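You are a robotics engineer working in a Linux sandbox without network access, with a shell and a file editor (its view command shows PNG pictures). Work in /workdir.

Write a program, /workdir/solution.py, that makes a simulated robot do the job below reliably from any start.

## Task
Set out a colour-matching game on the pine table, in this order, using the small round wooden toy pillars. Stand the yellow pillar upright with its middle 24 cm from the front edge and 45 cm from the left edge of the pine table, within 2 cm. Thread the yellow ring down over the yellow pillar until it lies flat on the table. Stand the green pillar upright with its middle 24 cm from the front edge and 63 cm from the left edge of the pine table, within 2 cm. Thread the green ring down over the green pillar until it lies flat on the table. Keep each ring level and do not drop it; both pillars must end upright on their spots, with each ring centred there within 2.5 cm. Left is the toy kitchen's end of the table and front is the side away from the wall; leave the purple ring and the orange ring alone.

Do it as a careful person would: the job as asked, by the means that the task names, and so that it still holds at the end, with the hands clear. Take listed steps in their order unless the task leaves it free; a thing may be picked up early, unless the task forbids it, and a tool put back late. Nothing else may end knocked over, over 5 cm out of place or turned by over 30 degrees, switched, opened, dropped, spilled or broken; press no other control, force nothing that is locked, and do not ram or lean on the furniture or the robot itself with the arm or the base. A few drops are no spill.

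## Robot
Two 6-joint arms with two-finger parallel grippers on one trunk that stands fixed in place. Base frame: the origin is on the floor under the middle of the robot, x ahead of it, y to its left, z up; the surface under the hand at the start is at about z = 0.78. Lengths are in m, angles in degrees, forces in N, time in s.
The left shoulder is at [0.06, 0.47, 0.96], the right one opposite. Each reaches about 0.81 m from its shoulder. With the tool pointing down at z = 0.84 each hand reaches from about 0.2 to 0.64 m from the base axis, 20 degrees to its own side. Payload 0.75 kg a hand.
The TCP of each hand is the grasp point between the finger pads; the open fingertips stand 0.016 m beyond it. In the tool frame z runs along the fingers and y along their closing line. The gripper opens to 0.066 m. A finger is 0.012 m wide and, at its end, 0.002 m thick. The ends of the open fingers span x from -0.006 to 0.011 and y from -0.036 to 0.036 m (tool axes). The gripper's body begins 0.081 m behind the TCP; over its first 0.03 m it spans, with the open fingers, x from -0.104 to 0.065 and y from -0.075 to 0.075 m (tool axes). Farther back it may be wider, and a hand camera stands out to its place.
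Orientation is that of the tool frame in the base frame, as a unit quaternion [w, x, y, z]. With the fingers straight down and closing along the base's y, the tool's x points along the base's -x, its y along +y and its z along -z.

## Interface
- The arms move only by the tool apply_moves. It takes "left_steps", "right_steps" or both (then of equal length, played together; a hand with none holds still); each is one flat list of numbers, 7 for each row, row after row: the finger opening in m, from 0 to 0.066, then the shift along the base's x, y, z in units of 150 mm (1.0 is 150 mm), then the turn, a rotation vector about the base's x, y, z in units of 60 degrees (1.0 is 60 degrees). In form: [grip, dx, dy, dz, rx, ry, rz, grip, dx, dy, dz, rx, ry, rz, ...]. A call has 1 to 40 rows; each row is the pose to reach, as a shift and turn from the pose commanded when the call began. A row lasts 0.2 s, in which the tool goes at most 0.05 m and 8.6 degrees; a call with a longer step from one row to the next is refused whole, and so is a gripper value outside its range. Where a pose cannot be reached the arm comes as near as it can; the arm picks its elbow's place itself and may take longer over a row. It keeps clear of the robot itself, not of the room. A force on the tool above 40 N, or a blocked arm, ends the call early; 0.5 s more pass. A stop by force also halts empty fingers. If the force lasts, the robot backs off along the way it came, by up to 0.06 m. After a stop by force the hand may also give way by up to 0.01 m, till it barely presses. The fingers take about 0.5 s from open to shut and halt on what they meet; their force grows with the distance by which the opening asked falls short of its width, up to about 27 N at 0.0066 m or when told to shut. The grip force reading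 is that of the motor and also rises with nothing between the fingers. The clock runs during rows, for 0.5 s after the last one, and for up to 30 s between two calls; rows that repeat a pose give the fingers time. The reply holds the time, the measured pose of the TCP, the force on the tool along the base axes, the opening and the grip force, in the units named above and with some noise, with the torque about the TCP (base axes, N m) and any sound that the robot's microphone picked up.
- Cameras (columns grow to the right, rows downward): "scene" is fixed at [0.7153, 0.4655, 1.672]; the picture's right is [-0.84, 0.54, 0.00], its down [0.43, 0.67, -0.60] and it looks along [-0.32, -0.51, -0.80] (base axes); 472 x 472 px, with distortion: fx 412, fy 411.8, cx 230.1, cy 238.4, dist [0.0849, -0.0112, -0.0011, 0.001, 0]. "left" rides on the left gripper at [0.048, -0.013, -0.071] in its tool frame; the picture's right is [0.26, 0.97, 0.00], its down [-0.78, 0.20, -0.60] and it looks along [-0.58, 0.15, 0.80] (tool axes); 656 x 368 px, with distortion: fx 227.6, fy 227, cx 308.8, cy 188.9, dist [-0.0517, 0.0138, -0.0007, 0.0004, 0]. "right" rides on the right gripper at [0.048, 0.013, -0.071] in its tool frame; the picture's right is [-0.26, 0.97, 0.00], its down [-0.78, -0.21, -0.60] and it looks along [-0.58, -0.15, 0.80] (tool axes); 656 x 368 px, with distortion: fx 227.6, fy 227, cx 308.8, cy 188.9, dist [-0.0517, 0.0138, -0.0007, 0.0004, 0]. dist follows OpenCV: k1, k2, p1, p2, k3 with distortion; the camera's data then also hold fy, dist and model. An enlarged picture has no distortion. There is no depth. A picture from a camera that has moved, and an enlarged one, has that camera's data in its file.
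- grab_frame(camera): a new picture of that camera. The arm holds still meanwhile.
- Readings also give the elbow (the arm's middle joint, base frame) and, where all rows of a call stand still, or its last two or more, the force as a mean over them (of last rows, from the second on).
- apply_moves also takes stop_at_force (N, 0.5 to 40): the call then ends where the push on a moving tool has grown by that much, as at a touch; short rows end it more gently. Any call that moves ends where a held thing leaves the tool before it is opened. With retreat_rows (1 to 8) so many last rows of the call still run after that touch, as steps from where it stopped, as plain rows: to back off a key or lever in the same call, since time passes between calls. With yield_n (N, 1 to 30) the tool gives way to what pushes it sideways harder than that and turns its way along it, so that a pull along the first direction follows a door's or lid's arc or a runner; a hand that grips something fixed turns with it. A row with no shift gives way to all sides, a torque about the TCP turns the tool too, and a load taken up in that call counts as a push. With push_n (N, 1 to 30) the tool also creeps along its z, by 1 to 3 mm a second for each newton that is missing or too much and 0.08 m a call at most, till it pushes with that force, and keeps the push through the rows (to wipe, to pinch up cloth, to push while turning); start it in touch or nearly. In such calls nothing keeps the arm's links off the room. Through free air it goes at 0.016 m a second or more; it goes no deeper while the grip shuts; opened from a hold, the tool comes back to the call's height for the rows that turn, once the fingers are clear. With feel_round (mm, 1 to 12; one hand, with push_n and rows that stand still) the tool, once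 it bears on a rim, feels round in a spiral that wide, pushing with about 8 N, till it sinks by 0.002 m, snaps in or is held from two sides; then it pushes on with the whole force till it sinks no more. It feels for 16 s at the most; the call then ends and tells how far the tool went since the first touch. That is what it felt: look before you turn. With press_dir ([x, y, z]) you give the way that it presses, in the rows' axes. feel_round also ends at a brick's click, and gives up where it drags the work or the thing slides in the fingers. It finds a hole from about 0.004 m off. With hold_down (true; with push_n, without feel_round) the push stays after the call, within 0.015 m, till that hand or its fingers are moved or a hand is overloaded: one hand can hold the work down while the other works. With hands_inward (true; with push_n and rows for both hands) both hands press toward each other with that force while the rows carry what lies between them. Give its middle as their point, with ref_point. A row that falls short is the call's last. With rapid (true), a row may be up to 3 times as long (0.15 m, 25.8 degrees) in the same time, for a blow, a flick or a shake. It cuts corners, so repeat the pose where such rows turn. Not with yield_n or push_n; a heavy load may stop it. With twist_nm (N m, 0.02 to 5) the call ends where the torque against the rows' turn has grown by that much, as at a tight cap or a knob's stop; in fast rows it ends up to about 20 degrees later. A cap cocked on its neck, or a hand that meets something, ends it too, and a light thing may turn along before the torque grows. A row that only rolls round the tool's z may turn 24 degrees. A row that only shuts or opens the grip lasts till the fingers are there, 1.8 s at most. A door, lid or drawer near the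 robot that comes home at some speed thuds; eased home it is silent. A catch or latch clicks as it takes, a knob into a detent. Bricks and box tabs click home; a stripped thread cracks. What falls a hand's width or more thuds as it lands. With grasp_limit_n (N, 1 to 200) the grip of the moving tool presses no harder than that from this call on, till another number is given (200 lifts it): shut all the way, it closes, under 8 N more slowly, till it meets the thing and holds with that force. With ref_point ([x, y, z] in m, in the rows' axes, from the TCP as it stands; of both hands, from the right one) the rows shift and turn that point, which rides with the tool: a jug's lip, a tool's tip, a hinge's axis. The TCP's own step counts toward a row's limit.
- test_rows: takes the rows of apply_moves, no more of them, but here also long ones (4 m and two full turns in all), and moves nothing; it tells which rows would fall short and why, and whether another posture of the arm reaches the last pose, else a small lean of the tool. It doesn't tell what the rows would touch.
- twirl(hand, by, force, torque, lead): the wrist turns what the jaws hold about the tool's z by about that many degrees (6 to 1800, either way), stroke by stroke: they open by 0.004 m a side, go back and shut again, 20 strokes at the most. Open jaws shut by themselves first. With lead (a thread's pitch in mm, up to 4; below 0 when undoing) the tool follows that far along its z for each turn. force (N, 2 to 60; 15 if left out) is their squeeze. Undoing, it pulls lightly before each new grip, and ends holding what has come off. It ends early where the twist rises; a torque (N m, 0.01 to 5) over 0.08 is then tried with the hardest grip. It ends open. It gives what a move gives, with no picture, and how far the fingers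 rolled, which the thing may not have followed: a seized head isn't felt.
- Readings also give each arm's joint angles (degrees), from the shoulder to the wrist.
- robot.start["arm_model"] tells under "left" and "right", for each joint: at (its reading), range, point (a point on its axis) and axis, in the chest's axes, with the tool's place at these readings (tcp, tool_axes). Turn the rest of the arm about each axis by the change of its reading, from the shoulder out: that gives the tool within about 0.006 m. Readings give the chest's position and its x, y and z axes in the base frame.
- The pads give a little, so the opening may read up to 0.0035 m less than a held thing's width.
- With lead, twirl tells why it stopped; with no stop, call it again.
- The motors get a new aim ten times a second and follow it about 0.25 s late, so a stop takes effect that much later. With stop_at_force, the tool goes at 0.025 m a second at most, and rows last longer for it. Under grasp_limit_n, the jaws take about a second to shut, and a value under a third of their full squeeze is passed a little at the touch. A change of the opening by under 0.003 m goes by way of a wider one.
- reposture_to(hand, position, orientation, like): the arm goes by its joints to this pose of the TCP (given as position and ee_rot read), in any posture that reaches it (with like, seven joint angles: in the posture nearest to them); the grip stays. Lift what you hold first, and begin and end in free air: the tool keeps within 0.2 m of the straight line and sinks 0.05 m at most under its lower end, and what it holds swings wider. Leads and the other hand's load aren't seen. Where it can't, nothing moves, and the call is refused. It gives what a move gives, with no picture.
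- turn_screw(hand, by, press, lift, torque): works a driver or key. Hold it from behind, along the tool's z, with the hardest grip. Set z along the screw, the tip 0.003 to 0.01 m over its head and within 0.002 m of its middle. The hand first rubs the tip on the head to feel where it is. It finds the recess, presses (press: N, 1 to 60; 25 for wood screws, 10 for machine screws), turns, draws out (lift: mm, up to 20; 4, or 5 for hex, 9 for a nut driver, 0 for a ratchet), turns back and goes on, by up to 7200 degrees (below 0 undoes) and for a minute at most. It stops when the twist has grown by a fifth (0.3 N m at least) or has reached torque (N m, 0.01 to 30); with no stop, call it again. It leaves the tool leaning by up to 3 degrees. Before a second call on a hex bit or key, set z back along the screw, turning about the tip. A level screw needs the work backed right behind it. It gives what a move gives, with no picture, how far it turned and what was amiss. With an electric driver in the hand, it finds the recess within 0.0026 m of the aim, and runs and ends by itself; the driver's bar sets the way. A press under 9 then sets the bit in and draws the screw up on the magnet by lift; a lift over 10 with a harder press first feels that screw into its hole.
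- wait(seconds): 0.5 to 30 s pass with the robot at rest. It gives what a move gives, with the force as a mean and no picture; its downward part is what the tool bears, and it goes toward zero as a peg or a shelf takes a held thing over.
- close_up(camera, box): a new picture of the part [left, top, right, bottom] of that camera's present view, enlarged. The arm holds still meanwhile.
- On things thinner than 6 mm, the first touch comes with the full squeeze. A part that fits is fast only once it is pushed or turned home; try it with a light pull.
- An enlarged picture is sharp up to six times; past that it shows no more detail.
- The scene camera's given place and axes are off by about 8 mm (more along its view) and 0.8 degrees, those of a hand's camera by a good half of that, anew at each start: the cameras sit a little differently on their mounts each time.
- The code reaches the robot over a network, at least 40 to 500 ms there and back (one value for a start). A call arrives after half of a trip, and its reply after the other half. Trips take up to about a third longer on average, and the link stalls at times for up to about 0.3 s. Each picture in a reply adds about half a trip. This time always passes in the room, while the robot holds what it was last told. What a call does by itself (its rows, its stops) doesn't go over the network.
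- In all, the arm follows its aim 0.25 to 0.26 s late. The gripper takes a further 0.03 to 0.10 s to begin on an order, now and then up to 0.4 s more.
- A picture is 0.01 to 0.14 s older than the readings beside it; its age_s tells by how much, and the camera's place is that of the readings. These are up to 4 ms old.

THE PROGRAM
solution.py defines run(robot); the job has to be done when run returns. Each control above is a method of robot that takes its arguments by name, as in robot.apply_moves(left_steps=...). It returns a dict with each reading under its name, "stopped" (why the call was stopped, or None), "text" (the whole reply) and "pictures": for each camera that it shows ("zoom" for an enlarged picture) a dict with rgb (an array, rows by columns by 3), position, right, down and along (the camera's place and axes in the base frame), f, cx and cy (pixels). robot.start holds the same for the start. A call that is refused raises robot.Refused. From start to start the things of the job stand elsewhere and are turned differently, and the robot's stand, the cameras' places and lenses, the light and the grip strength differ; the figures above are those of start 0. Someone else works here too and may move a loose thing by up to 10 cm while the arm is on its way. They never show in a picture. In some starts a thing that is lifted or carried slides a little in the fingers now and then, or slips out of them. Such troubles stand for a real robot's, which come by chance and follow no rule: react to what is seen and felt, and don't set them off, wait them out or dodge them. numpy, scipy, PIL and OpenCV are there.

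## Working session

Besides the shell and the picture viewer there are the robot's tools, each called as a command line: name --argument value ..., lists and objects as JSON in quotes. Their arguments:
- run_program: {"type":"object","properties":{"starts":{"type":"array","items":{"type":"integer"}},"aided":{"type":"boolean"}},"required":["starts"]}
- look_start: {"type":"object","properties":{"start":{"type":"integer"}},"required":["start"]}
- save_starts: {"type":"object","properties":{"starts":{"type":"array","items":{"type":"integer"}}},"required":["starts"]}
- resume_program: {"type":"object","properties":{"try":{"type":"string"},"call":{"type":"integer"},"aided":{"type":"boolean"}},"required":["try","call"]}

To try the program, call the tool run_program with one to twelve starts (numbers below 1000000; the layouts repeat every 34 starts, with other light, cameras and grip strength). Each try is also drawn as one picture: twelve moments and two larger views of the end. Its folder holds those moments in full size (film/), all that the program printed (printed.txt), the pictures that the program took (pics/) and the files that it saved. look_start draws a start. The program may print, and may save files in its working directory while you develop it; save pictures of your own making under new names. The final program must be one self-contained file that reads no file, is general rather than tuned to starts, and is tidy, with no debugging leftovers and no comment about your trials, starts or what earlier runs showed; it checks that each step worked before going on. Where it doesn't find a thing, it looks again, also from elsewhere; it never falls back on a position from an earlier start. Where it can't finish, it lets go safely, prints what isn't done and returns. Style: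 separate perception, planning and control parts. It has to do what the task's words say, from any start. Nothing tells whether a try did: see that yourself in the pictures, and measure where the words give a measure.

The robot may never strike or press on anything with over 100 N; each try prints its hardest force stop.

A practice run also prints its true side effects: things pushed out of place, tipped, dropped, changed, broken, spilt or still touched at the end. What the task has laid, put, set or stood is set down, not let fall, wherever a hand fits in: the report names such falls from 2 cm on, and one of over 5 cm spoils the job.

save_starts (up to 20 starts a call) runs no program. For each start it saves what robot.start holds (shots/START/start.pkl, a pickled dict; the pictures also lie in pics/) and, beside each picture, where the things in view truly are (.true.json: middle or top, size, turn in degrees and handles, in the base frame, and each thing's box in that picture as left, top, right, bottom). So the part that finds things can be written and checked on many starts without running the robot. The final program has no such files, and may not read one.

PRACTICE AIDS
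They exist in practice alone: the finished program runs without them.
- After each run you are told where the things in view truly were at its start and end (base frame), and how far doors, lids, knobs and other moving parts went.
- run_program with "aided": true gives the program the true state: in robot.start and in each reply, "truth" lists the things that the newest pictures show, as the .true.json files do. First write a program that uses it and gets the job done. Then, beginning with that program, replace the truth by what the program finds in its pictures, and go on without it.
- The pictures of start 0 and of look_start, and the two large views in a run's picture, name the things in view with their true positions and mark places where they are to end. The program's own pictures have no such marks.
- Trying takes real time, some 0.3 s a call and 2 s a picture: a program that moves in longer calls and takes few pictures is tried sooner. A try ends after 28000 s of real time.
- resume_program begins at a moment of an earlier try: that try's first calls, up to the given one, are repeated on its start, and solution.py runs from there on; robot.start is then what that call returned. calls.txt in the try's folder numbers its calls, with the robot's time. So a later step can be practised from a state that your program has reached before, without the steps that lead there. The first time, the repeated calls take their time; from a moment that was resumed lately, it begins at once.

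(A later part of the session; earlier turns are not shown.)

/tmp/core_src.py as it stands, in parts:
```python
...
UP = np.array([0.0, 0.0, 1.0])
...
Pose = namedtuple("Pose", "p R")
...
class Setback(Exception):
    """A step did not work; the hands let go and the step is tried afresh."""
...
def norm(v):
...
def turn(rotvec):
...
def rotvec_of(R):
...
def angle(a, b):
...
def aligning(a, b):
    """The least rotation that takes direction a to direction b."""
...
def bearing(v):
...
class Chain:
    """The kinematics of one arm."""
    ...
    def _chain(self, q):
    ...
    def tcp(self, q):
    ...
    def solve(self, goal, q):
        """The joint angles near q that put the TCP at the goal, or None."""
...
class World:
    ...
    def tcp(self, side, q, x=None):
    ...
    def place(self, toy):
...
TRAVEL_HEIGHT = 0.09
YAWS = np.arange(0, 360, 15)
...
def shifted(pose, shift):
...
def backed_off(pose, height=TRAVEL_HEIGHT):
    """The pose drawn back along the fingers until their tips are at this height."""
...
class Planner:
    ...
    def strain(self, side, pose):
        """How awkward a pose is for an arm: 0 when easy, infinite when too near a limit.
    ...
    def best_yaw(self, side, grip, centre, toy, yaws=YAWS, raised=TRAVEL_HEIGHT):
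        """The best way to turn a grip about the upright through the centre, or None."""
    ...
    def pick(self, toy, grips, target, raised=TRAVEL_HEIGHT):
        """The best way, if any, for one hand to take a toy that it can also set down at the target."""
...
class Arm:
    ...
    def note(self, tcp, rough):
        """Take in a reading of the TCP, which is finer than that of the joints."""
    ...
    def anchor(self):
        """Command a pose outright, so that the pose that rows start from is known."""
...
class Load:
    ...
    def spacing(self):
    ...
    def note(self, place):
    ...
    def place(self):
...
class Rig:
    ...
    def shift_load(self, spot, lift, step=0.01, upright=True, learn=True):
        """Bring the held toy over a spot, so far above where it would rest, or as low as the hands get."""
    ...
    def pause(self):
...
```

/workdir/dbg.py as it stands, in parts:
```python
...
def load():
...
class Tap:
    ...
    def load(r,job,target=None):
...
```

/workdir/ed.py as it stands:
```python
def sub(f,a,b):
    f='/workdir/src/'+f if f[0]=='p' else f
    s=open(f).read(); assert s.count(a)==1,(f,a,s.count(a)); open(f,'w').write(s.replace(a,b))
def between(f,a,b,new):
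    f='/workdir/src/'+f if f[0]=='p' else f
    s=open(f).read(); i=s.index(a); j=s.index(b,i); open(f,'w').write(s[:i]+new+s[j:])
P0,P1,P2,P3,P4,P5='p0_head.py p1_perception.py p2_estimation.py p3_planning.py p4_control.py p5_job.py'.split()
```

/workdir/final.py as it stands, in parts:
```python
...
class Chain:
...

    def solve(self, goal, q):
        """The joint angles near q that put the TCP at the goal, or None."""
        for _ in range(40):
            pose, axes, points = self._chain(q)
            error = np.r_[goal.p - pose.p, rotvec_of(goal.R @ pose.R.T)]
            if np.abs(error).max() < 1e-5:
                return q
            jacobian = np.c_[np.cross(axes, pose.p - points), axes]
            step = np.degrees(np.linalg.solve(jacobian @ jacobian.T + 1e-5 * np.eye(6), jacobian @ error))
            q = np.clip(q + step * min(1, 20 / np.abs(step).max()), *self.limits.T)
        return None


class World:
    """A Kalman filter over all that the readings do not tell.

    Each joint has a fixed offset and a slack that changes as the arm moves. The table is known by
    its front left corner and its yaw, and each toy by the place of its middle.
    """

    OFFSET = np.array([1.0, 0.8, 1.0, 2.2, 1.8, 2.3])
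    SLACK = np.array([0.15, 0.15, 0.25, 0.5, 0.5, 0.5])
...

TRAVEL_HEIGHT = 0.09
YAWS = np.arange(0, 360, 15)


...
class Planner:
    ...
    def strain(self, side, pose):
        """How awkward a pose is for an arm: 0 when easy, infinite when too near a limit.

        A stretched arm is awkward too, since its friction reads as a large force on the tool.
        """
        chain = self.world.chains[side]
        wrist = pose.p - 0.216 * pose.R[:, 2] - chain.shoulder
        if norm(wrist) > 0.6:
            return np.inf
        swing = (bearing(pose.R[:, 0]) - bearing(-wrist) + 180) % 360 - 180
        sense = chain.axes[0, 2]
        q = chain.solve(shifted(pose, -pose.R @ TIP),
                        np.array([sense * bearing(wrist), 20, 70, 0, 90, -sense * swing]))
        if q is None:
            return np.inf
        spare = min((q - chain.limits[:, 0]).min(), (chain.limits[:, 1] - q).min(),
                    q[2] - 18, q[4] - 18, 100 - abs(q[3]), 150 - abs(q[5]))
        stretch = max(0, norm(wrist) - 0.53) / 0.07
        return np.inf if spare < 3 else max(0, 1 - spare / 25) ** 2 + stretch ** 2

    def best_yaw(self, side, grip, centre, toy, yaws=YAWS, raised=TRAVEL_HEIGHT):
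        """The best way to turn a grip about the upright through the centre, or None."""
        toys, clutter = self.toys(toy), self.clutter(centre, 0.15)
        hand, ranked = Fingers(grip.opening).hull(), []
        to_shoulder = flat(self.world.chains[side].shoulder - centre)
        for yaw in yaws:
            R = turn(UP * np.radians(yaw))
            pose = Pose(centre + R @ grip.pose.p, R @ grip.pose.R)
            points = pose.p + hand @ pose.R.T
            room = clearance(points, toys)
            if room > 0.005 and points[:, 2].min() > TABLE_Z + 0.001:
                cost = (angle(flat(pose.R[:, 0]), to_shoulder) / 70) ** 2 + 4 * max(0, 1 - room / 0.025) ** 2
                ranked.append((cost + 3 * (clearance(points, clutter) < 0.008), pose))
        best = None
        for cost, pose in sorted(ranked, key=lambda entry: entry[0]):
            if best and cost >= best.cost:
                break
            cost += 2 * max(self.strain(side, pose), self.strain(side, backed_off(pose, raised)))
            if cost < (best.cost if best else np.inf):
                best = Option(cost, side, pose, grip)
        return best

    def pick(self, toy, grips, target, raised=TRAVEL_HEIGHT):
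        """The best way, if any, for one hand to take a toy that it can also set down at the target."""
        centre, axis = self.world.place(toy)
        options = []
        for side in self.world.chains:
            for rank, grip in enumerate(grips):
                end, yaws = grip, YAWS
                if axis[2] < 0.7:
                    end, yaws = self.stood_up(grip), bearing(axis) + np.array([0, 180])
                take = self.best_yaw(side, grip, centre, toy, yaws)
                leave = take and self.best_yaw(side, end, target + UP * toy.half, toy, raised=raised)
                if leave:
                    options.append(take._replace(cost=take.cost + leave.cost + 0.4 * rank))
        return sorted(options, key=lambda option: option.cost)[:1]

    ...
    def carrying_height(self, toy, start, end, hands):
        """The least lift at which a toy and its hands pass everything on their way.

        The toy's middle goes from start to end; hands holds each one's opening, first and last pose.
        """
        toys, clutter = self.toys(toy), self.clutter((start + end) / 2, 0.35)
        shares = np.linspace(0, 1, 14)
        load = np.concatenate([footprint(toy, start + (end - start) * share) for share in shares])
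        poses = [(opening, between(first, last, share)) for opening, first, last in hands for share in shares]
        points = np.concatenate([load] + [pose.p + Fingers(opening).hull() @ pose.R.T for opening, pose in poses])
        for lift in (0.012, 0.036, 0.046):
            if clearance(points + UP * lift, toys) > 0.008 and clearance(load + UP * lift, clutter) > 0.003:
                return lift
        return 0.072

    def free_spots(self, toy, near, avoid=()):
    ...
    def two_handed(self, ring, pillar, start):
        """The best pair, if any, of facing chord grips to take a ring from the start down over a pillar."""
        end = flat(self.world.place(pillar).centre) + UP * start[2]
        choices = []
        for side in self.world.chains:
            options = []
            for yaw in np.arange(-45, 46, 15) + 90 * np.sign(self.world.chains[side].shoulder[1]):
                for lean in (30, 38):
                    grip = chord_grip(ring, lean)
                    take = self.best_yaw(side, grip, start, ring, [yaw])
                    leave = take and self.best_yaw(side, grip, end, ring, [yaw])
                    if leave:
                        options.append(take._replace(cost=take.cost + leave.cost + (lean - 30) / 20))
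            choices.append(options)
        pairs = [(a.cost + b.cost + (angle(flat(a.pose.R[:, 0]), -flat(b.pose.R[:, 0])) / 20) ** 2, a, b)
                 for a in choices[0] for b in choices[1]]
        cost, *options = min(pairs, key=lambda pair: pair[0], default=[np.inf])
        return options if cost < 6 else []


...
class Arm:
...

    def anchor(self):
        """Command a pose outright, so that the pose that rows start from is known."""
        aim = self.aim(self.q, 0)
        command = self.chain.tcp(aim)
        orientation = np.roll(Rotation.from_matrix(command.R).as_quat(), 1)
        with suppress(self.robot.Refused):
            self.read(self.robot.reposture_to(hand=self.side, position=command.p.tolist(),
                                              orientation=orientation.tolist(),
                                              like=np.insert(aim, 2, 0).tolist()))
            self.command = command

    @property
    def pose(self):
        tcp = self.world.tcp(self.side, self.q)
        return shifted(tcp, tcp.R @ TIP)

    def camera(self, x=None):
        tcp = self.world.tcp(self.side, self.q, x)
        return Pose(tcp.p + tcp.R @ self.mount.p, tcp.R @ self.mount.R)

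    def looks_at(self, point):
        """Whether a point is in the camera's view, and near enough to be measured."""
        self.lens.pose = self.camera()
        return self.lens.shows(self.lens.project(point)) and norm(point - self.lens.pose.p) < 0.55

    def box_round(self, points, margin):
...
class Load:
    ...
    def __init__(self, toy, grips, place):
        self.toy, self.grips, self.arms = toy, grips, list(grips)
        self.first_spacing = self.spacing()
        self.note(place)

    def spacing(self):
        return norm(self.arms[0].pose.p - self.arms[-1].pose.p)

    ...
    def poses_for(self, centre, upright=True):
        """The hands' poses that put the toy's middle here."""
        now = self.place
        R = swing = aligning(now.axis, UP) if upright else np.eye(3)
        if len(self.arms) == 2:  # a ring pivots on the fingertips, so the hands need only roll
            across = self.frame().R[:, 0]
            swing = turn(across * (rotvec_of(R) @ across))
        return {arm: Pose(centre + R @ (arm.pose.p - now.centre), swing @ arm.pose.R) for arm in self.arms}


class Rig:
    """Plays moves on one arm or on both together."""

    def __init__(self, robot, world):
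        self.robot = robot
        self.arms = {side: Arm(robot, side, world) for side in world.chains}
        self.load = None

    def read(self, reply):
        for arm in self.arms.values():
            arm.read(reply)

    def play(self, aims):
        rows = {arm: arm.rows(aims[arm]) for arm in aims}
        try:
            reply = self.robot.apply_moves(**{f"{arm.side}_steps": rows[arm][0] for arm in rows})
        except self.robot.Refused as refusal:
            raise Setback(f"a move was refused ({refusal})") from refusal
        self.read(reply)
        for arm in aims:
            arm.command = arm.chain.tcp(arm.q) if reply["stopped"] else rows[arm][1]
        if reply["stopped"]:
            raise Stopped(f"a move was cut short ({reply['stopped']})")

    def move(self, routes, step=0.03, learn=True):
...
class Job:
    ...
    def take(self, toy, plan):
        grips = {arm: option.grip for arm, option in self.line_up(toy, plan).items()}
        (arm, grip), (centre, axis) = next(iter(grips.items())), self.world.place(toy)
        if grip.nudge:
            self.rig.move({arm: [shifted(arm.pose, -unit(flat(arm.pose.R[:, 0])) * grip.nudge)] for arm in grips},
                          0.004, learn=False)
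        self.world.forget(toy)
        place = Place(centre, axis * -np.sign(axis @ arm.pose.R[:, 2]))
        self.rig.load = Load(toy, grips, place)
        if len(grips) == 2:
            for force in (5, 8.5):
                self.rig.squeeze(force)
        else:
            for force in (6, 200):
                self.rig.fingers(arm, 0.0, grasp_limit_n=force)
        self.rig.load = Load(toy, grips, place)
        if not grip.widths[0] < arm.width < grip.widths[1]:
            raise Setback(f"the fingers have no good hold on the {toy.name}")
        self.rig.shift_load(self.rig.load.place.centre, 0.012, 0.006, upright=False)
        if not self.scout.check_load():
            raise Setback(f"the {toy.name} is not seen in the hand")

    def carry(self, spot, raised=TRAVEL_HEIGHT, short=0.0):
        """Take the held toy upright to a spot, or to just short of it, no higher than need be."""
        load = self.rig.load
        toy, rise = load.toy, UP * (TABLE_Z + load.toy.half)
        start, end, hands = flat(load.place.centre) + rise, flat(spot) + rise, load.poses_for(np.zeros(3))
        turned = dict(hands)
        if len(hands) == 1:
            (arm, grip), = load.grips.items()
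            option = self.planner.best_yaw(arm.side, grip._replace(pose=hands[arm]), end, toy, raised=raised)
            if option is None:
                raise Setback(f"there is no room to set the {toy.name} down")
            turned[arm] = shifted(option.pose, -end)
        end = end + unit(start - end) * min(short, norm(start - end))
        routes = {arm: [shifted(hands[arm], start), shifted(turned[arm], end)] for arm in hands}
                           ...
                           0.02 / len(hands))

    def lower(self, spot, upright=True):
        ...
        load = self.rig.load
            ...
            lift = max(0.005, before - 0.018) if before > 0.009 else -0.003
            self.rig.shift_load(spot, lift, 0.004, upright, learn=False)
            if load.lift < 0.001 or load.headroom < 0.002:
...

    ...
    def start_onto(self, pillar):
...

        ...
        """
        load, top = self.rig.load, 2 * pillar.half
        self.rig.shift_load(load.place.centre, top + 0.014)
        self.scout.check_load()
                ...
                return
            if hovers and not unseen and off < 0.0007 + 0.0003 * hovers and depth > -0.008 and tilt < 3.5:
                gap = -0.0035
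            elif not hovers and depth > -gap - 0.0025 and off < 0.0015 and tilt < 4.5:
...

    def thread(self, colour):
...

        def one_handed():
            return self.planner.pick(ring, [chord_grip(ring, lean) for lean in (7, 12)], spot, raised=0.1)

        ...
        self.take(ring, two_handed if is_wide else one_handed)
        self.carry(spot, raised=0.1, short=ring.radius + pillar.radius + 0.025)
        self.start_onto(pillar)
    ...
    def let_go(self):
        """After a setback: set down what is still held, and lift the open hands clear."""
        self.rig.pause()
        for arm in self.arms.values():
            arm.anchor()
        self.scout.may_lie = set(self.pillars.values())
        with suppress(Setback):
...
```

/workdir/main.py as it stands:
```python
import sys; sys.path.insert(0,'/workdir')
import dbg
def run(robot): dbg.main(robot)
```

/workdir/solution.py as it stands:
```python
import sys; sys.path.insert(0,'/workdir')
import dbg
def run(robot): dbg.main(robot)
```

```bash
cd /workdir; cat > q3.py <<'EOF'
import dbg,pickle,glob,sys,numpy as np
C=dbg.load()
np.set_printoptions(precision=1)
log,fits=pickle.load(open(glob.glob(f'runs/{sys.argv[1]}/log.pkl')[0],'rb'))
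st=log[0][2]; ch={s:C.Chain(st,s) for s in ('left','right')}
for i in range(int(sys.argv[2]),int(sys.argv[3])):
    n,k,r=log[i]
    if 'left_position' not in r or n in('close_up','grab_frame'): continue
    s=''
    for side in ch:
        q=np.array(r[side+'_joint angles'])[C.Chain.JOINTS]; p=ch[side].tcp(q); 
        s+=f" | r {C.norm(p.p-.2*p.R[:,2]-ch[side].shoulder):.3f} lean {C.angle(p.R[:,2],-C.UP):.0f} yaw {C.bearing(p.R[:,0]):.0f} roll {np.degrees(np.arcsin(p.R[2,1])):.1f} q2 {q[2]:.0f} F {C.norm(np.array(r[side+'_contact_force'])):.0f}"
    print(i,s,(r.get('stopped') or '')[:20])
EOF
python3 q3.py 031_start4 143 300
```

```text
143  | r 0.501 lean 29 yaw 114 roll 3.8 q2 80 F 19 | r 0.326 lean 30 yaw -78 roll 1.7 q2 126 F 13 
146  | r 0.509 lean 29 yaw 115 roll 3.7 q2 77 F 19 | r 0.329 lean 30 yaw -78 roll 1.8 q2 125 F 14 
147  | r 0.509 lean 29 yaw 114 roll 3.9 q2 77 F 7 | r 0.329 lean 31 yaw -78 roll 1.9 q2 125 F 5 
148  | r 0.509 lean 30 yaw 114 roll 4.1 q2 77 F 5 | r 0.329 lean 31 yaw -79 roll 2.1 q2 125 F 8 
149  | r 0.510 lean 30 yaw 113 roll 4.1 q2 76 F 12 | r 0.330 lean 31 yaw -79 roll 2.4 q2 125 F 13 
152  | r 0.540 lean 31 yaw 113 roll 3.8 q2 65 F 30 | r 0.432 lean 31 yaw -80 roll 2.6 q2 100 F 20 
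153  | r 0.547 lean 31 yaw 114 roll 3.9 q2 62 F 12 | r 0.441 lean 31 yaw -79 roll 2.2 q2 98 F 13 
156  | r 0.582 lean 31 yaw 114 roll 3.8 q2 43 F 14 | r 0.522 lean 31 yaw -79 roll 1.8 q2 72 F 4 stopped in row 10 (l
157  | r 0.584 lean 32 yaw 114 roll 3.9 q2 42 F 6 | r 0.523 lean 31 yaw -79 roll 1.8 q2 72 F 12 
160  | r 0.577 lean 35 yaw 114 roll 4.1 q2 47 F 29 | r 0.518 lean 31 yaw -80 roll 2.2 q2 74 F 16 
163  | r 0.567 lean 35 yaw 117 roll 1.3 q2 52 F 8 | r 0.530 lean 31 yaw -80 roll 3.7 q2 69 F 26 
166  | r 0.563 lean 36 yaw 115 roll 3.9 q2 54 F 27 | r 0.518 lean 32 yaw -78 roll -0.2 q2 74 F 24 
169  | r 0.560 lean 38 yaw 116 roll 3.3 q2 56 F 25 | r 0.513 lean 32 yaw -79 roll 0.7 q2 76 F 12 
172  | r 0.554 lean 39 yaw 118 roll 0.7 q2 59 F 6 | r 0.523 lean 31 yaw -79 roll 2.7 q2 72 F 26 
175  | r 0.551 lean 39 yaw 117 roll 1.9 q2 60 F 7 | r 0.518 lean 32 yaw -78 roll 0.9 q2 74 F 27 
178  | r 0.548 lean 40 yaw 117 roll 2.1 q2 61 F 13 | r 0.515 lean 31 yaw -78 roll 1.0 q2 75 F 12 
181  | r 0.547 lean 41 yaw 116 roll 2.4 q2 62 F 7 | r 0.516 lean 31 yaw -78 roll 1.0 q2 74 F 21 
184  | r 0.546 lean 41 yaw 118 roll 0.9 q2 63 F 21 | r 0.523 lean 31 yaw -79 roll 2.4 q2 72 F 26 
187  | r 0.546 lean 42 yaw 118 roll 1.2 q2 63 F 26 | r 0.523 lean 31 yaw -78 roll 1.9 q2 72 F 24 
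190  | r 0.543 lean 41 yaw 117 roll 2.2 q2 64 F 24 | r 0.517 lean 31 yaw -77 roll 0.6 q2 74 F 26 
193  | r 0.545 lean 41 yaw 117 roll 2.2 q2 63 F 14 | r 0.517 lean 31 yaw -78 roll 0.9 q2 74 F 24 
196  | r 0.542 lean 42 yaw 118 roll 1.8 q2 64 F 8 | r 0.518 lean 31 yaw -78 roll 1.0 q2 74 F 17 
199  | r 0.541 lean 42 yaw 118 roll 1.8 q2 65 F 23 | r 0.518 lean 31 yaw -78 roll 1.0 q2 74 F 25 
202  | r 0.540 lean 43 yaw 118 roll 2.0 q2 65 F 16 | r 0.515 lean 32 yaw -78 roll 0.6 q2 75 F 12 
205  | r 0.540 lean 43 yaw 117 roll 2.7 q2 65 F 15 | r 0.513 lean 32 yaw -78 roll 0.7 q2 75 F 24 
208  | r 0.538 lean 44 yaw 118 roll 2.4 q2 66 F 20 | r 0.517 lean 32 yaw -78 roll 1.5 q2 74 F 25 
211  | r 0.535 lean 44 yaw 118 roll 2.2 q2 67 F 7 | r 0.521 lean 31 yaw -78 roll 1.3 q2 73 F 17 
214  | r 0.536 lean 45 yaw 118 roll 3.1 q2 67 F 8 | r 0.515 lean 32 yaw -77 roll -0.1 q2 75 F 24 
217  | r 0.533 lean 45 yaw 119 roll 2.0 q2 68 F 19 | r 0.516 lean 31 yaw -78 roll 1.1 q2 74 F 22 
220  | r 0.531 lean 45 yaw 119 roll 2.0 q2 69 F 9 | r 0.518 lean 32 yaw -77 roll 0.6 q2 74 F 24 
223  | r 0.531 lean 45 yaw 120 roll 1.9 q2 69 F 9 | r 0.518 lean 32 yaw -77 roll 1.1 q2 74 F 11 
226  | r 0.530 lean 46 yaw 119 roll 2.3 q2 69 F 7 | r 0.516 lean 32 yaw -77 roll 0.2 q2 74 F 13 
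229  | r 0.529 lean 46 yaw 119 roll 2.7 q2 69 F 19 | r 0.514 lean 32 yaw -77 roll -0.2 q2 75 F 26 
232  | r 0.529 lean 47 yaw 119 roll 2.7 q2 70 F 9 | r 0.513 lean 33 yaw -76 roll -0.7 q2 76 F 22 
235  | r 0.528 lean 47 yaw 120 roll 1.9 q2 70 F 16 | r 0.516 lean 32 yaw -77 roll 0.4 q2 74 F 24 
238  | r 0.525 lean 48 yaw 120 roll 2.5 q2 71 F 10 | r 0.514 lean 32 yaw -76 roll -0.6 q2 75 F 15 
241  | r 0.522 lean 49 yaw 118 roll 3.8 q2 72 F 18 | r 0.508 lean 33 yaw -76 roll -1.9 q2 77 F 26 
244  | r 0.519 lean 50 yaw 115 roll 6.0 q2 73 F 9 | r 0.502 lean 33 yaw -75 roll -3.8 q2 79 F 26 
247  | r 0.518 lean 50 yaw 114 roll 6.6 q2 74 F 8 | r 0.499 lean 34 yaw -75 roll -4.7 q2 80 F 11 
250  | r 0.515 lean 51 yaw 112 roll 8.5 q2 75 F 17 | r 0.495 lean 34 yaw -74 roll -6.1 q2 82 F 26 
253  | r 0.515 lean 52 yaw 113 roll 7.3 q2 75 F 16 | r 0.496 lean 34 yaw -74 roll -5.6 q2 81 F 16 
256  | r 0.516 lean 51 yaw 114 roll 7.2 q2 74 F 11 | r 0.497 lean 34 yaw -74 roll -5.2 q2 81 F 17 
259  | r 0.516 lean 51 yaw 114 roll 6.8 q2 74 F 10 | r 0.498 lean 34 yaw -74 roll -4.8 q2 81 F 21 
262  | r 0.516 lean 52 yaw 115 roll 6.6 q2 74 F 15 | r 0.501 lean 34 yaw -74 roll -5.3 q2 80 F 21 
265  | r 0.517 lean 52 yaw 114 roll 7.5 q2 74 F 14 | r 0.497 lean 34 yaw -74 roll -6.0 q2 81 F 27 
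268  | r 0.517 lean 52 yaw 113 roll 8.0 q2 74 F 13 | r 0.497 lean 34 yaw -74 roll -6.0 q2 81 F 21 
271  | r 0.517 lean 52 yaw 113 roll 8.0 q2 74 F 18 | r 0.498 lean 34 yaw -73 roll -6.1 q2 81 F 16 
274  | r 0.515 lean 52 yaw 114 roll 7.9 q2 75 F 3 | r 0.497 lean 34 yaw -74 roll -5.8 q2 81 F 17 
277  | r 0.514 lean 53 yaw 114 roll 8.0 q2 75 F 7 | r 0.498 lean 34 yaw -73 roll -5.7 q2 81 F 17 
280  | r 0.513 lean 52 yaw 118 roll 4.3 q2 75 F 11 | r 0.507 lean 33 yaw -76 roll -2.2 q2 78 F 23 
283  | r 0.514 lean 52 yaw 121 roll 2.6 q2 75 F 22 | r 0.509 lean 33 yaw -76 roll -0.7 q2 77 F 21 
286  | r 0.514 lean 52 yaw 121 roll 2.6 q2 75 F 20 | r 0.509 lean 33 yaw -76 roll -0.7 q2 77 F 17 
287  | r 0.514 lean 52 yaw 121 roll 2.5 q2 75 F 9 | r 0.509 lean 32 yaw -76 roll -0.8 q2 77 F 17 
288  | r 0.477 lean 52 yaw 121 roll 2.5 q2 87 F 20 | r 0.504 lean 32 yaw -76 roll -1.0 q2 79 F 23 
289  | r 0.428 lean 51 yaw 121 roll 2.1 q2 101 F 19 | r 0.506 lean 32 yaw -76 roll -0.9 q2 78 F 11 
290  | r 0.427 lean 51 yaw 122 roll 2.1 q2 102 F 18 | r 0.505 lean 32 yaw -76 roll -1.1 q2 78 F 14 
291  | r 0.426 lean 51 yaw 122 roll 1.9 q2 102 F 6 | r 0.505 lean 32 yaw -76 roll -1.0 q2 78 F 13 
292  | r 0.426 lean 51 yaw 122 roll 1.9 q2 102 F 6 | r 0.505 lean 32 yaw -75 roll -0.9 q2 78 F 19 
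293  | r 0.417 lean 48 yaw 122 roll 1.9 q2 104 F 17 | r 0.498 lean 30 yaw -81 roll 1.8 q2 81 F 24 Traceback (most recent call last):
  File "/workdir/q3.py", line 7, in <module>
    n,k,r=log[i]
          ~~~^^^
IndexError: list index out of range
```

```bash
cd /workdir; for s in 9 10 13; do grep '== take green ring\|== start_onto green\|== release' runs/031_start$s/trace.txt | tail -3 | tr '\n' ' '; echo; done; python3 q3.py 031_start10 98 148 | awk 'NR%2==1'; python3 dips.py 031_start9 031_start13 | cut -c1-90
```

```text
[97 t119] == take green ring [126 t152] == start_onto green pillar [187 t207] == release 
[90 t108] == take green ring [107 t129] == start_onto green pillar [147 t163] == release 
[333 t391] == take green ring [350 t412] == start_onto green pillar [382 t444] == release 
98  | r 0.569 lean 32 yaw 121 roll -1.2 q2 51 F 24 | r 0.348 lean 30 yaw -73 roll 1.7 q2 121 F 8 
102  | r 0.577 lean 33 yaw 121 roll -1.3 q2 47 F 13 | r 0.349 lean 30 yaw -73 roll 1.3 q2 121 F 4 
104  | r 0.578 lean 35 yaw 123 roll -2.4 q2 46 F 11 | r 0.349 lean 30 yaw -76 roll 2.9 q2 121 F 13 
108  | r 0.574 lean 36 yaw 124 roll -2.5 q2 48 F 11 | r 0.440 lean 30 yaw -78 roll 3.0 q2 98 F 12 
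114  | r 0.565 lean 36 yaw 123 roll -0.8 q2 54 F 20 | r 0.514 lean 31 yaw -79 roll 1.8 q2 75 F 8 
120  | r 0.563 lean 37 yaw 123 roll -0.1 q2 55 F 23 | r 0.508 lean 32 yaw -79 roll 1.2 q2 77 F 24 
126  | r 0.562 lean 37 yaw 122 roll -0.1 q2 55 F 11 | r 0.505 lean 33 yaw -79 roll 0.9 q2 78 F 12 
132  | r 0.562 lean 38 yaw 122 roll 0.0 q2 55 F 7 | r 0.503 lean 34 yaw -80 roll 1.0 q2 79 F 11 
138  | r 0.557 lean 38 yaw 122 roll 0.4 q2 57 F 7 | r 0.499 lean 35 yaw -80 roll 0.9 q2 80 F 10 
144  | r 0.554 lean 39 yaw 122 roll 0.7 q2 59 F 5 | r 0.497 lean 36 yaw -81 roll 1.2 q2 81 F 9 
-- 031_start9
[126 t152] == start_onto green pillar
129 h77 miss  ax 2 -5 tips 15 8 sp 72 ez 5 -0 F 13 13 
132 h76 miss 6.7 -4.1 16.0 ax 1 -3 tips 12 7 sp 75 ez 4 0 F 31 30 
135 h63 miss 2.0 -1.8 3.5 ax -2 4 tips 8 15 sp 76 ez -3 2 F 21 21 
138 h63 miss 0.2 0.1 3.4 ax -2 4 tips 8 15 sp 75 ez -4 3 F 22 21 
141 h62 miss -0.6 1.4 2.5 ax 0 -1 tips 11 12 sp 75 ez -2 -1 F 10 12 
144 h62 miss 0.8 0.2 2.2 ax 0 -1 tips 10 11 sp 75 ez 6 6 F 21 15 
147 h63 miss 1.0 0.1 3.2 ax -0 -0 tips 11 12 sp 75 ez -1 -0 F 17 13 
150 h62 miss 2.6 -0.5 1.6 ax 0 -1 tips 11 12 sp 75 ez 7 6 F 11 15 
153 h63 miss -0.2 0.1 3.3 ax 0 0 tips 10 12 sp 75 ez -1 -1 F 22 12 
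156 h62 miss 0.8 -0.9 1.8 ax -0 1 tips 10 12 sp 75 ez 6 7 F 16 13 
159 h66 miss -0.3 0.4 5.7 ax -1 3 tips 9 13 sp 74 ez -1 4 F 22 11 
162 h62 miss 1.2 -0.6 2.5 ax 1 -2 tips 11 9 sp 74 ez 8 5 F 16 17 
165 h65 miss -0.3 -0.9 5.1 ax 2 -4 tips 12 8 sp 74 ez 2 -1 F 19 12 
168 h66 miss 0.2 -1.1 5.5 ax 2 -3 tips 13 8 sp 74 ez 4 -0 F 5 13 
171 h58 miss 0.2 -1.0 -2.4 ax 3 -7 tips 14 6 sp 73 ez 6 -2 F 10 10 
174 h54 miss -0.1 -1.5 -5.5 ax 3 -6 tips 15 6 sp 73 ez 6 -2 F 9 17 
[174 t191] == lower
177 h40 miss  ax 3 -7 tips 15 6 sp 73 ez 8 -1 F 8 9 
180 h25 miss  ax 5 -12 tips 17 2 sp 73 ez 10 -4 F 8 10 
183 h9 miss  ax 4 -5 tips 13 7 sp 74 ez 6 -1 F 8 20 
[184 t203] SETBACK the green ring does not come down
[184 t203] == let_go
[185 t204] == lower
-- 031_start13
[181 t228] == start_onto green pillar
184 h75 miss  ax 1 -5 tips 15 10 sp 80 ez 3 1 F 13 13 
187 h74 miss 1.3 -2.4 13.5 ax -1 6 tips 7 15 sp 81 ez -3 3 F 17 22 
190 h65 miss 0.7 0.9 5.1 ax 0 -1 tips 13 13 sp 84 ez -0 1 F 17 9 
193 h63 miss 1.4 0.6 3.0 ax 3 2 tips 10 12 sp 83 ez 4 6 F 14 12 
196 h70 miss 0.7 -0.5 10.4 ax -0 8 tips 3 11 sp 81 ez -1 6 F 19 21 
199 h64 miss 0.2 1.2 4.4 ax 1 -2 tips 8 5 sp 80 ez -0 0 F 15 9 
202 h64 miss 1.1 -1.1 3.9 ax 1 -2 tips 8 4 sp 80 ez 9 6 F 12 14 
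205 h66 miss 1.3 -1.5 6.5 ax 1 -3 tips 8 2 sp 80 ez 4 0 F 17 21 
208 h65 miss 0.6 -2.0 5.4 ax 1 -2 tips 8 3 sp 80 ez 3 0 F 9 19 
211 h65 miss 1.1 -1.5 5.3 ax 1 -2 tips 8 3 sp 80 ez 3 -0 F 14 19 
214 h60 miss -1.0 -1.2 0.1 ax 4 -10 tips 8 -0 sp 80 ez 7 1 F 11 10 
217 h66 miss -0.6 -0.2 6.6 ax -2 7 tips -3 7 sp 80 ez -1 3 F 9 10 
220 h64 miss 0.4 -1.4 3.6 ax 1 -4 tips 3 2 sp 80 ez 0 -2 F 13 9 
223 h61 miss -0.7 -3.7 1.5 ax 2 -7 tips -1 -0 sp 78 ez 5 2 F 9 9 
226 h65 miss 0.4 3.2 5.4 ax 0 2 tips -7 4 sp 78 ez 1 2 F 17 12 
229 h65 miss 0.3 -2.3 4.8 ax -0 0 tips -7 4 sp 77 ez 0 1 F 25 19 
232 h64 miss -0.0 -0.2 3.8 ax -1 3 tips -8 5 sp 77 ez -2 1 F 15 19 
235 h61 miss -0.0 -0.4 1.5 ax -3 5 tips -9 4 sp 77 ez 3 7 F 9 13 
238 h65 miss 0.4 -0.8 4.9 ax 0 1 tips -7 0 sp 76 ez -1 2 F 12 19 
241 h61 miss 0.4 -4.9 0.8 ax 2 -10 tips -3 -5 sp 75 ez 9 0 F 11 12 
244 h63 miss 0.6 -2.5 3.1 ax 1 -2 tips -8 -1 sp 75 ez 2 -3 F 14 14 
247 h62 miss -0.7 2.8 2.2 ax -0 1 tips -10 1 sp 76 ez -2 -1 F 15 13 
250 h65 miss 1.3 -4.6 5.3 ax 0 -1 tips -10 0 sp 76 ez 0 -0 F 24 18 
253 h63 miss -0.6 2.3 2.6 ax 0 1 tips -10 2 sp 76 ez -1 0 F 16 21 
256 h64 miss 0.4 -3.5 4.2 ax 1 -2 tips -8 -1 sp 75 ez 0 -2 F 27 19 
259 h63 miss -0.5 3.0 2.6 ax -0 2 tips -9 2 sp 76 ez -1 -0 F 17 19 
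262 h65 miss 0.7 -3.1 4.9 ax 0 -2 tips -8 -1 sp 75 ez 1 -0 F 27 20 
265 h63 miss 0.2 2.5 2.8 ax 0 -0 tips -9 1 sp 75 ez -1 -1 F 17 20 
268 h59 miss -2.6 -4.1 -0.7 ax 5 1 tips -11 -3 sp 71 ez 2 0 F 20 8 UNSEEN
271 h65 miss -1.6 0.1 4.6 ax 0 0 tips -11 -3 sp 72 ez -0 1 F 18 21 
274 h65 miss -0.0 -0.5 4.8 ax 1 -2 tips -10 -4 sp 70 ez 2 -0 F 23 10 
277 h62 miss -1.7 -0.7 1.8 ax 1 3 tips -12 -3 sp 69 ez 6 7 F 8 13 
280 h65 miss -1.7 7.1 5.0 ax -1 4 tips -13 -3 sp 69 ez -2 3 F 19 17 
283 h64 miss -2.7 -5.1 4.3 ax 1 -2 tips -10 -7 sp 69 ez 1 -2 F 22 5 
286 h64 miss 0.0 -0.3 3.9 ax 1 -1 tips -11 -6 sp 68 ez 0 -1 F 16 18 
[287 t316] SETBACK the green ring has slipped out
[287 t316] == let_go
-- 031_start13
[350 t412] == start_onto green pillar
353 h74 miss  ax 0 1 tips 9 12 sp 72 ez -1 1 F 12 12 
356 h75 miss 1.6 -0.5 14.8 ax -0 4 tips 6 12 sp 73 ez -1 2 F 31 23 
359 h66 miss 1.4 -0.7 6.3 ax -0 -2 tips 10 11 sp 76 ez 2 2 F 9 10 
362 h62 miss 1.6 -1.6 2.5 ax 0 -2 tips 10 10 sp 77 ez 8 6 F 12 14 
365 h66 miss 0.1 -3.9 6.3 ax 0 4 tips 7 13 sp 77 ez -0 4 F 12 19 
368 h65 miss 0.5 -0.7 5.0 ax -0 -2 tips 10 10 sp 77 ez 2 0 F 21 14 
371 h55 miss -0.3 -0.7 -4.6 ax 0 -3 tips 11 10 sp 77 ez 3 -2 F 7 10 
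[371 t431] == lower
374 h39 miss  ax 0 -3 tips 11 10 sp 77 ez 3 -0 F 6 10 
377 h21 miss  ax 0 -4 tips 11 9 sp 77 ez 2 -2 F 8 11 
380 h6 miss  ax 0 -3 tips 11 10 sp 77 ez 3 -1 F 7 9 
```

```bash
cd /workdir; for s in 4 9 10 13; do echo "-- $s"; grep ' edge ' runs/031_start$s/trace.txt | sed 's/.*spot//' | tr '\n' ' '; echo; awk '/== release/{n++} n==1' runs/031_start$s/trace.txt | grep 'see yellow pillar' | head -1 | cut -c1-60; grep 'see yellow pillar' runs/031_start$s/trace.txt | tail -1 | sed 's/ax.*err/err/'; done; python3 - <<'EOF'
import pickle,numpy as np
st=pickle.load(open('/workdir/shots/4/start.pkl','rb')); print(np.array(st['arm_model']['left']['range']).tolist())
EOF
```

```text
-- 4
 [491.8 118.7]   [492.4  70.9]   [486.9  68.4]   [486.   67.1]   [484.3  69.3]   [488.1  62.8]   [488.2  62.3]   [488.2  62.3]   [487.7  62.1]   [486.7  61.4]   [486.6  61.3]   [486.7  61.3]   [486.3  61.3]   [484.8  60. ]  
[36 t51]    see yellow pillar [488.2  61.2 810.3] ax [ 0.6 -
[295 t421]    see yellow pillar [485.4  52.1 811.6] err [  5. -12.   2.] true tilt 0
-- 9
 [471.9 117.2]   [474.3 102.3]   [480.1 101.9]   [478.1 119.1]   [486.9 113.7]   [486.8 113.9]   [485.2 113.4]   [486.3 111.1]   [486.3 111.9]  
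[36 t42]    see yellow pillar [485.3 111.  808.6] ax [ 1.5 -
[202 t243]    see yellow pillar [488.9 112.  808. ] err [10.  1. -2.] true tilt 0
-- 10
 [498.4 122.7]   [491.6 121.8]   [486.9  73.1]   [486.9  69.8]   [485.   70.5]   [484.4  70.2]   [484.5  70.3]   [484.9  71.3]  
[38 t42]    see yellow pillar [488.7  66.5 810.2] ax [ 0.2 -
[171 t223]    see yellow pillar [486.3  68.9 806.4] err [ 6.  9. -4.] true tilt 0
-- 13
 [437.5 125.5]   [445.2  97.8]   [431.7  90.7]   [435.8 114.1]   [436.1 114.7]   [440.1 119.6]   [440.2 118.3]   [439.7 118.4]   [438.7 115.7]   [436.2 115.7]   [436.3 115.5]   [437.2 115.4]   [436.8 115.3]   [435.6 114.5]   [436.  114.6]   [435.9 114.6]   [435.9 114.5]   [436.1 114.2]  
[39 t48]    see yellow pillar [442.  118.7 810.3] ax [ 0.5 -
[397 t467]    see yellow pillar [437.2 110.8 809.9] err [ 5. -3. -0.] true tilt 0
[[-175.0, 175.0], [-104.0, 70.0], [0.0, 0.0], [2.0, 178.0], [-175.0, 175.0], [-105.0, 126.0], [-175.0, 175.0]]
```

```bash
cd /workdir; rm -rf src_v3; cp -r src src_v3; cat > x.py <<'EOF'
from ed import *
between(P2,'    def solve(self, goal, q):','class World:','''    def solve(self, goal, q):
        """The joint angles near q that put the TCP at the goal, or None.

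        With a joint at its limit, the tool may be turned from the goal by a few degrees.
        """
        weights, (low, high) = np.repeat([1.0, 0.05], 3), self.limits.T
        for _ in range(40):
            pose, axes, points = self._chain(q)
            error = weights * np.r_[goal.p - pose.p, rotvec_of(goal.R @ pose.R.T)]
            jacobian = weights * np.c_[np.cross(axes, pose.p - points), axes]
            pull = jacobian @ error
            jacobian[((q <= low) & (pull < 0)) | ((q >= high) & (pull > 0))] = 0
            step = np.degrees(np.linalg.solve(jacobian @ jacobian.T + 1e-6 * np.eye(6), jacobian @ error))
            q = np.clip(q + step * min(1, 20 / (np.abs(step).max() + 1e-9)), low, high)
            if np.abs(step).max() < 0.002:
                return q if norm(error[:3]) < 0.003 and norm(error[3:]) < 0.008 else None
        return None


''')
sub(P3,"stretch = max(0, norm(wrist) - 0.53) / 0.07","stretch = max(0, norm(wrist) - 0.53) / 0.045")
sub(P3,"""            cost += 2 * max(self.strain(side, pose), self.strain(side, backed_off(pose, raised)))
""","""            cost += 2 * max(self.strain(side, other)
                            for other in (pose, backed_off(pose), shifted(pose, UP * lift)))
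""")
sub(P3,"yaws=YAWS, raised=TRAVEL_HEIGHT):\n        \"\"\"The best way to turn a grip about the upright through the centre, or None.\"\"\"",
 "yaws=YAWS, lift=LOW_LIFT):\n        \"\"\"The best way, if any, to turn a grip about the upright through the centre, and to lift it so far.\"\"\"")
sub(P3,"def pick(self, toy, grips, target, raised=TRAVEL_HEIGHT):","def pick(self, toy, grips, target, lift=LOW_LIFT):")
sub(P3,"toy, raised=raised)","toy, lift=lift)")
sub(P3,"TRAVEL_HEIGHT = 0.09\n","TRAVEL_HEIGHT = 0.09\nLOW_LIFT, HIGH_LIFT = 0.012, 0.074  # of a toy above the table, and above the pillars\n")
sub(P3,"for lift in (0.012, 0.036, 0.046):","for lift in (LOW_LIFT, 0.036, 0.046):")
sub(P3,"        return 0.072\n","        return HIGH_LIFT\n")
sub(P3,"for lean in (30, 38):","for lean in (30, 34, 38):")
sub(P3,"self.best_yaw(side, grip, end, ring, [yaw])","self.best_yaw(side, grip, end, ring, [yaw], HIGH_LIFT)")
sub(P3,"return options if cost < 6 else []","return options if cost < 7 else []")
sub(P5,"def carry(self, spot, raised=TRAVEL_HEIGHT, short=0.0):\n        \"\"\"Take the held toy upright to a spot, or to just short of it, no higher than need be.\"\"\"",
 "def carry(self, spot, last_lift=LOW_LIFT, short=0.0):\n        \"\"\"Take the held toy upright to a spot, or to just short of it, no higher than need be.\"\"\"")
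sub(P5,"end, toy, raised=raised)","end, toy, lift=last_lift)")
sub(P5,"spot, raised=0.1)","spot, HIGH_LIFT)")
sub(P5,"self.carry(spot, raised=0.1, short=","self.carry(spot, HIGH_LIFT, short=")
sub(P5,"load.place.centre, top + 0.014)","load.place.centre, HIGH_LIFT)")
sub(P5,"load.place.centre, 0.012, 0.006, upright=False)","load.place.centre, LOW_LIFT, 0.006, upright=False)")
# attitudes
sub(P4,"""        self.first_spacing = self.spacing()
        self.note(place)
""","""        self.note(place)
        self.first_spacing, self.first_frame, self.first_hold = self.spacing(), self.frame(), self.hold
        self.attitudes = {arm: arm.pose.R for arm in self.arms}
""")
between(P4,"        R = swing = aligning(now.axis, UP)","\n\nclass Rig",'''        R = aligning(now.axis, UP) if upright else np.eye(3)
        attitudes = {arm: R @ arm.pose.R for arm in self.arms}
        if len(self.arms) == 2:  # a ring pivots on the fingertips, so the hands keep their lean and only roll
            frame = R @ self.frame().R
            roll = turn(frame[:, 0] * (rotvec_of(frame @ self.first_frame.R.T) @ frame[:, 0]))
            attitudes = {arm: roll @ self.attitudes[arm] for arm in self.arms}
        return {arm: Pose(centre + R @ (arm.pose.p - now.centre), attitudes[arm]) for arm in self.arms}
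''')
sub(P4,"""    @property
    def headroom(self):""",'''    @property
    def creep(self):
        """How far the toy has crept along its axis since it was taken."""
        return abs(self.hold.centre @ self.hold.axis - self.first_hold.centre @ self.first_hold.axis)

    @property
    def headroom(self):''')
sub(P4,"""        if reply["stopped"]:
            raise""","""        if reply["stopped"]:
            self.anchor()
            raise""")
sub(P4,"""    def play(self, aims):""","""    def anchor(self):
        for arm in self.arms.values():
            arm.anchor()

    def play(self, aims):""")
sub(P5,"""        self.rig.pause()
        for arm in self.arms.values():
            arm.anchor()
""","""        self.rig.pause()
""")
sub(P5,"""        for arm in self.arms.values():
            arm.anchor()
        self.scout.survey""","""        self.rig.anchor()
        self.scout.survey""")
sub(P5,"self.rig.shift_load(spot, lift, 0.004, upright, learn=False)","self.rig.shift_load(spot, lift, 0.004, upright, learn=lift > 0.006)")
sub(P5,"""                return
            if hovers and not unseen""","""                return
            if hovers and load.creep > 0.009:
                raise Setback(f"the {load.toy.name} has crept in the fingers")
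            if hovers and not unseen""")
EOF
python3 x.py; grep -n 'raised' src/*.py; python3 q2.py; python3 - <<'EOF'
import sys; sys.path.insert(0,'/workdir')
import dbg,pickle,numpy as np,time
C=dbg.load(); st=pickle.load(open('/workdir/shots/4/start.pkl','rb')); ch=C.Chain(st,'left'); rng=np.random.default_rng(0)
bad=0;mx=0;t=time.time()
for i in range(500):
    q=np.array([rng.uniform(-60,90),rng.uniform(-20,50),rng.uniform(30,130),rng.uniform(-40,40),rng.uniform(20,110),rng.uniform(-90,90)])
    s=ch.solve(ch.tcp(q),q+rng.normal(0,8,6))
    if s is None: bad+=1
    else: mx=max(mx,np.abs(s-q).max())
print(bad,mx,time.time()-t)
EOF
```

```text
0.48 -0.11 left
  30 head 9  45: r0.708 cnan | 60: r0.668 cnan | 75: r0.630 cnan | 90: r0.598 cnan | 105: r0.575 c3.1 | 120: r0.563 c1.5 | 135: r0.565 c1.6 |
  38 head 8  45: r0.710 cnan | 60: r0.663 cnan | 75: r0.619 cnan | 90: r0.580 cnan | 105: r0.552 cnan | 120: r0.538 c1.7 | 135: r0.540 c1.0 |
  46 head 7  45: r0.713 cnan | 60: r0.660 cnan | 75: r0.610 cnan | 90: r0.566 cnan | 105: r0.533 cnan | 120: r0.516 cnan | 135: r0.518 cnan |
0.48 -0.11 right
  30 head 9  -135: r0.400 cnan | -120: r0.411 c1.6 | -105: r0.435 c0.6 | -90: r0.468 c0.5 | -75: r0.506 c0.8 | -60: r0.547 c2.2 | -45: r0.586 cnan |
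  38 head 8  -135: r0.375 cnan | -120: r0.389 cnan | -105: r0.418 c0.7 | -90: r0.457 c0.5 | -75: r0.502 c0.8 | -60: r0.549 c2.7 | -45: r0.594 cnan |
  46 head 7  -135: r0.353 cnan | -120: r0.370 cnan | -105: r0.404 c0.5 | -90: r0.449 c0.5 | -75: r0.501 c0.9 | -60: r0.553 c3.7 | -45: r0.603 cnan |
0.48 -0.06 left
  30 head 9  45: r0.676 cnan | 60: r0.636 cnan | 75: r0.597 cnan | 90: r0.564 c2.1 | 105: r0.538 c0.7 | 120: r0.524 c0.4 | 135: r0.524 c0.4 |
  38 head 8  45: r0.679 cnan | 60: r0.632 cnan | 75: r0.587 cnan | 90: r0.547 cnan | 105: r0.517 cnan | 120: r0.500 cnan | 135: r0.499 cnan |
  46 head 7  45: r0.683 cnan | 60: r0.631 cnan | 75: r0.579 cnan | 90: r0.533 cnan | 105: r0.498 cnan | 120: r0.478 cnan | 135: r0.477 cnan |
0.48 -0.06 right
  30 head 9  -135: r0.433 cnan | -120: r0.441 c1.4 | -105: r0.462 c0.5 | -90: r0.492 c0.4 | -75: r0.529 c0.8 | -60: r0.569 c3.8 | -45: r0.609 cnan |
  38 head 8  -135: r0.408 cnan | -120: r0.417 cnan | -105: r0.443 c0.8 | -90: r0.479 c0.4 | -75: r0.523 c0.8 | -60: r0.570 c4.2 | -45: r0.616 cnan |
  46 head 7  -135: r0.386 cnan | -120: r0.397 cnan | -105: r0.427 c0.7 | -90: r0.469 c0.4 | -75: r0.519 c0.8 | -60: r0.572 c5.2 | -45: r0.623 cnan |
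0 7.302503178863162e-05 0.4090104103088379
```

```bash
cd /workdir; cp main.py solution.py; python3 -c "import dbg; dbg.load(); print('ok')"
```

```text
ok
```

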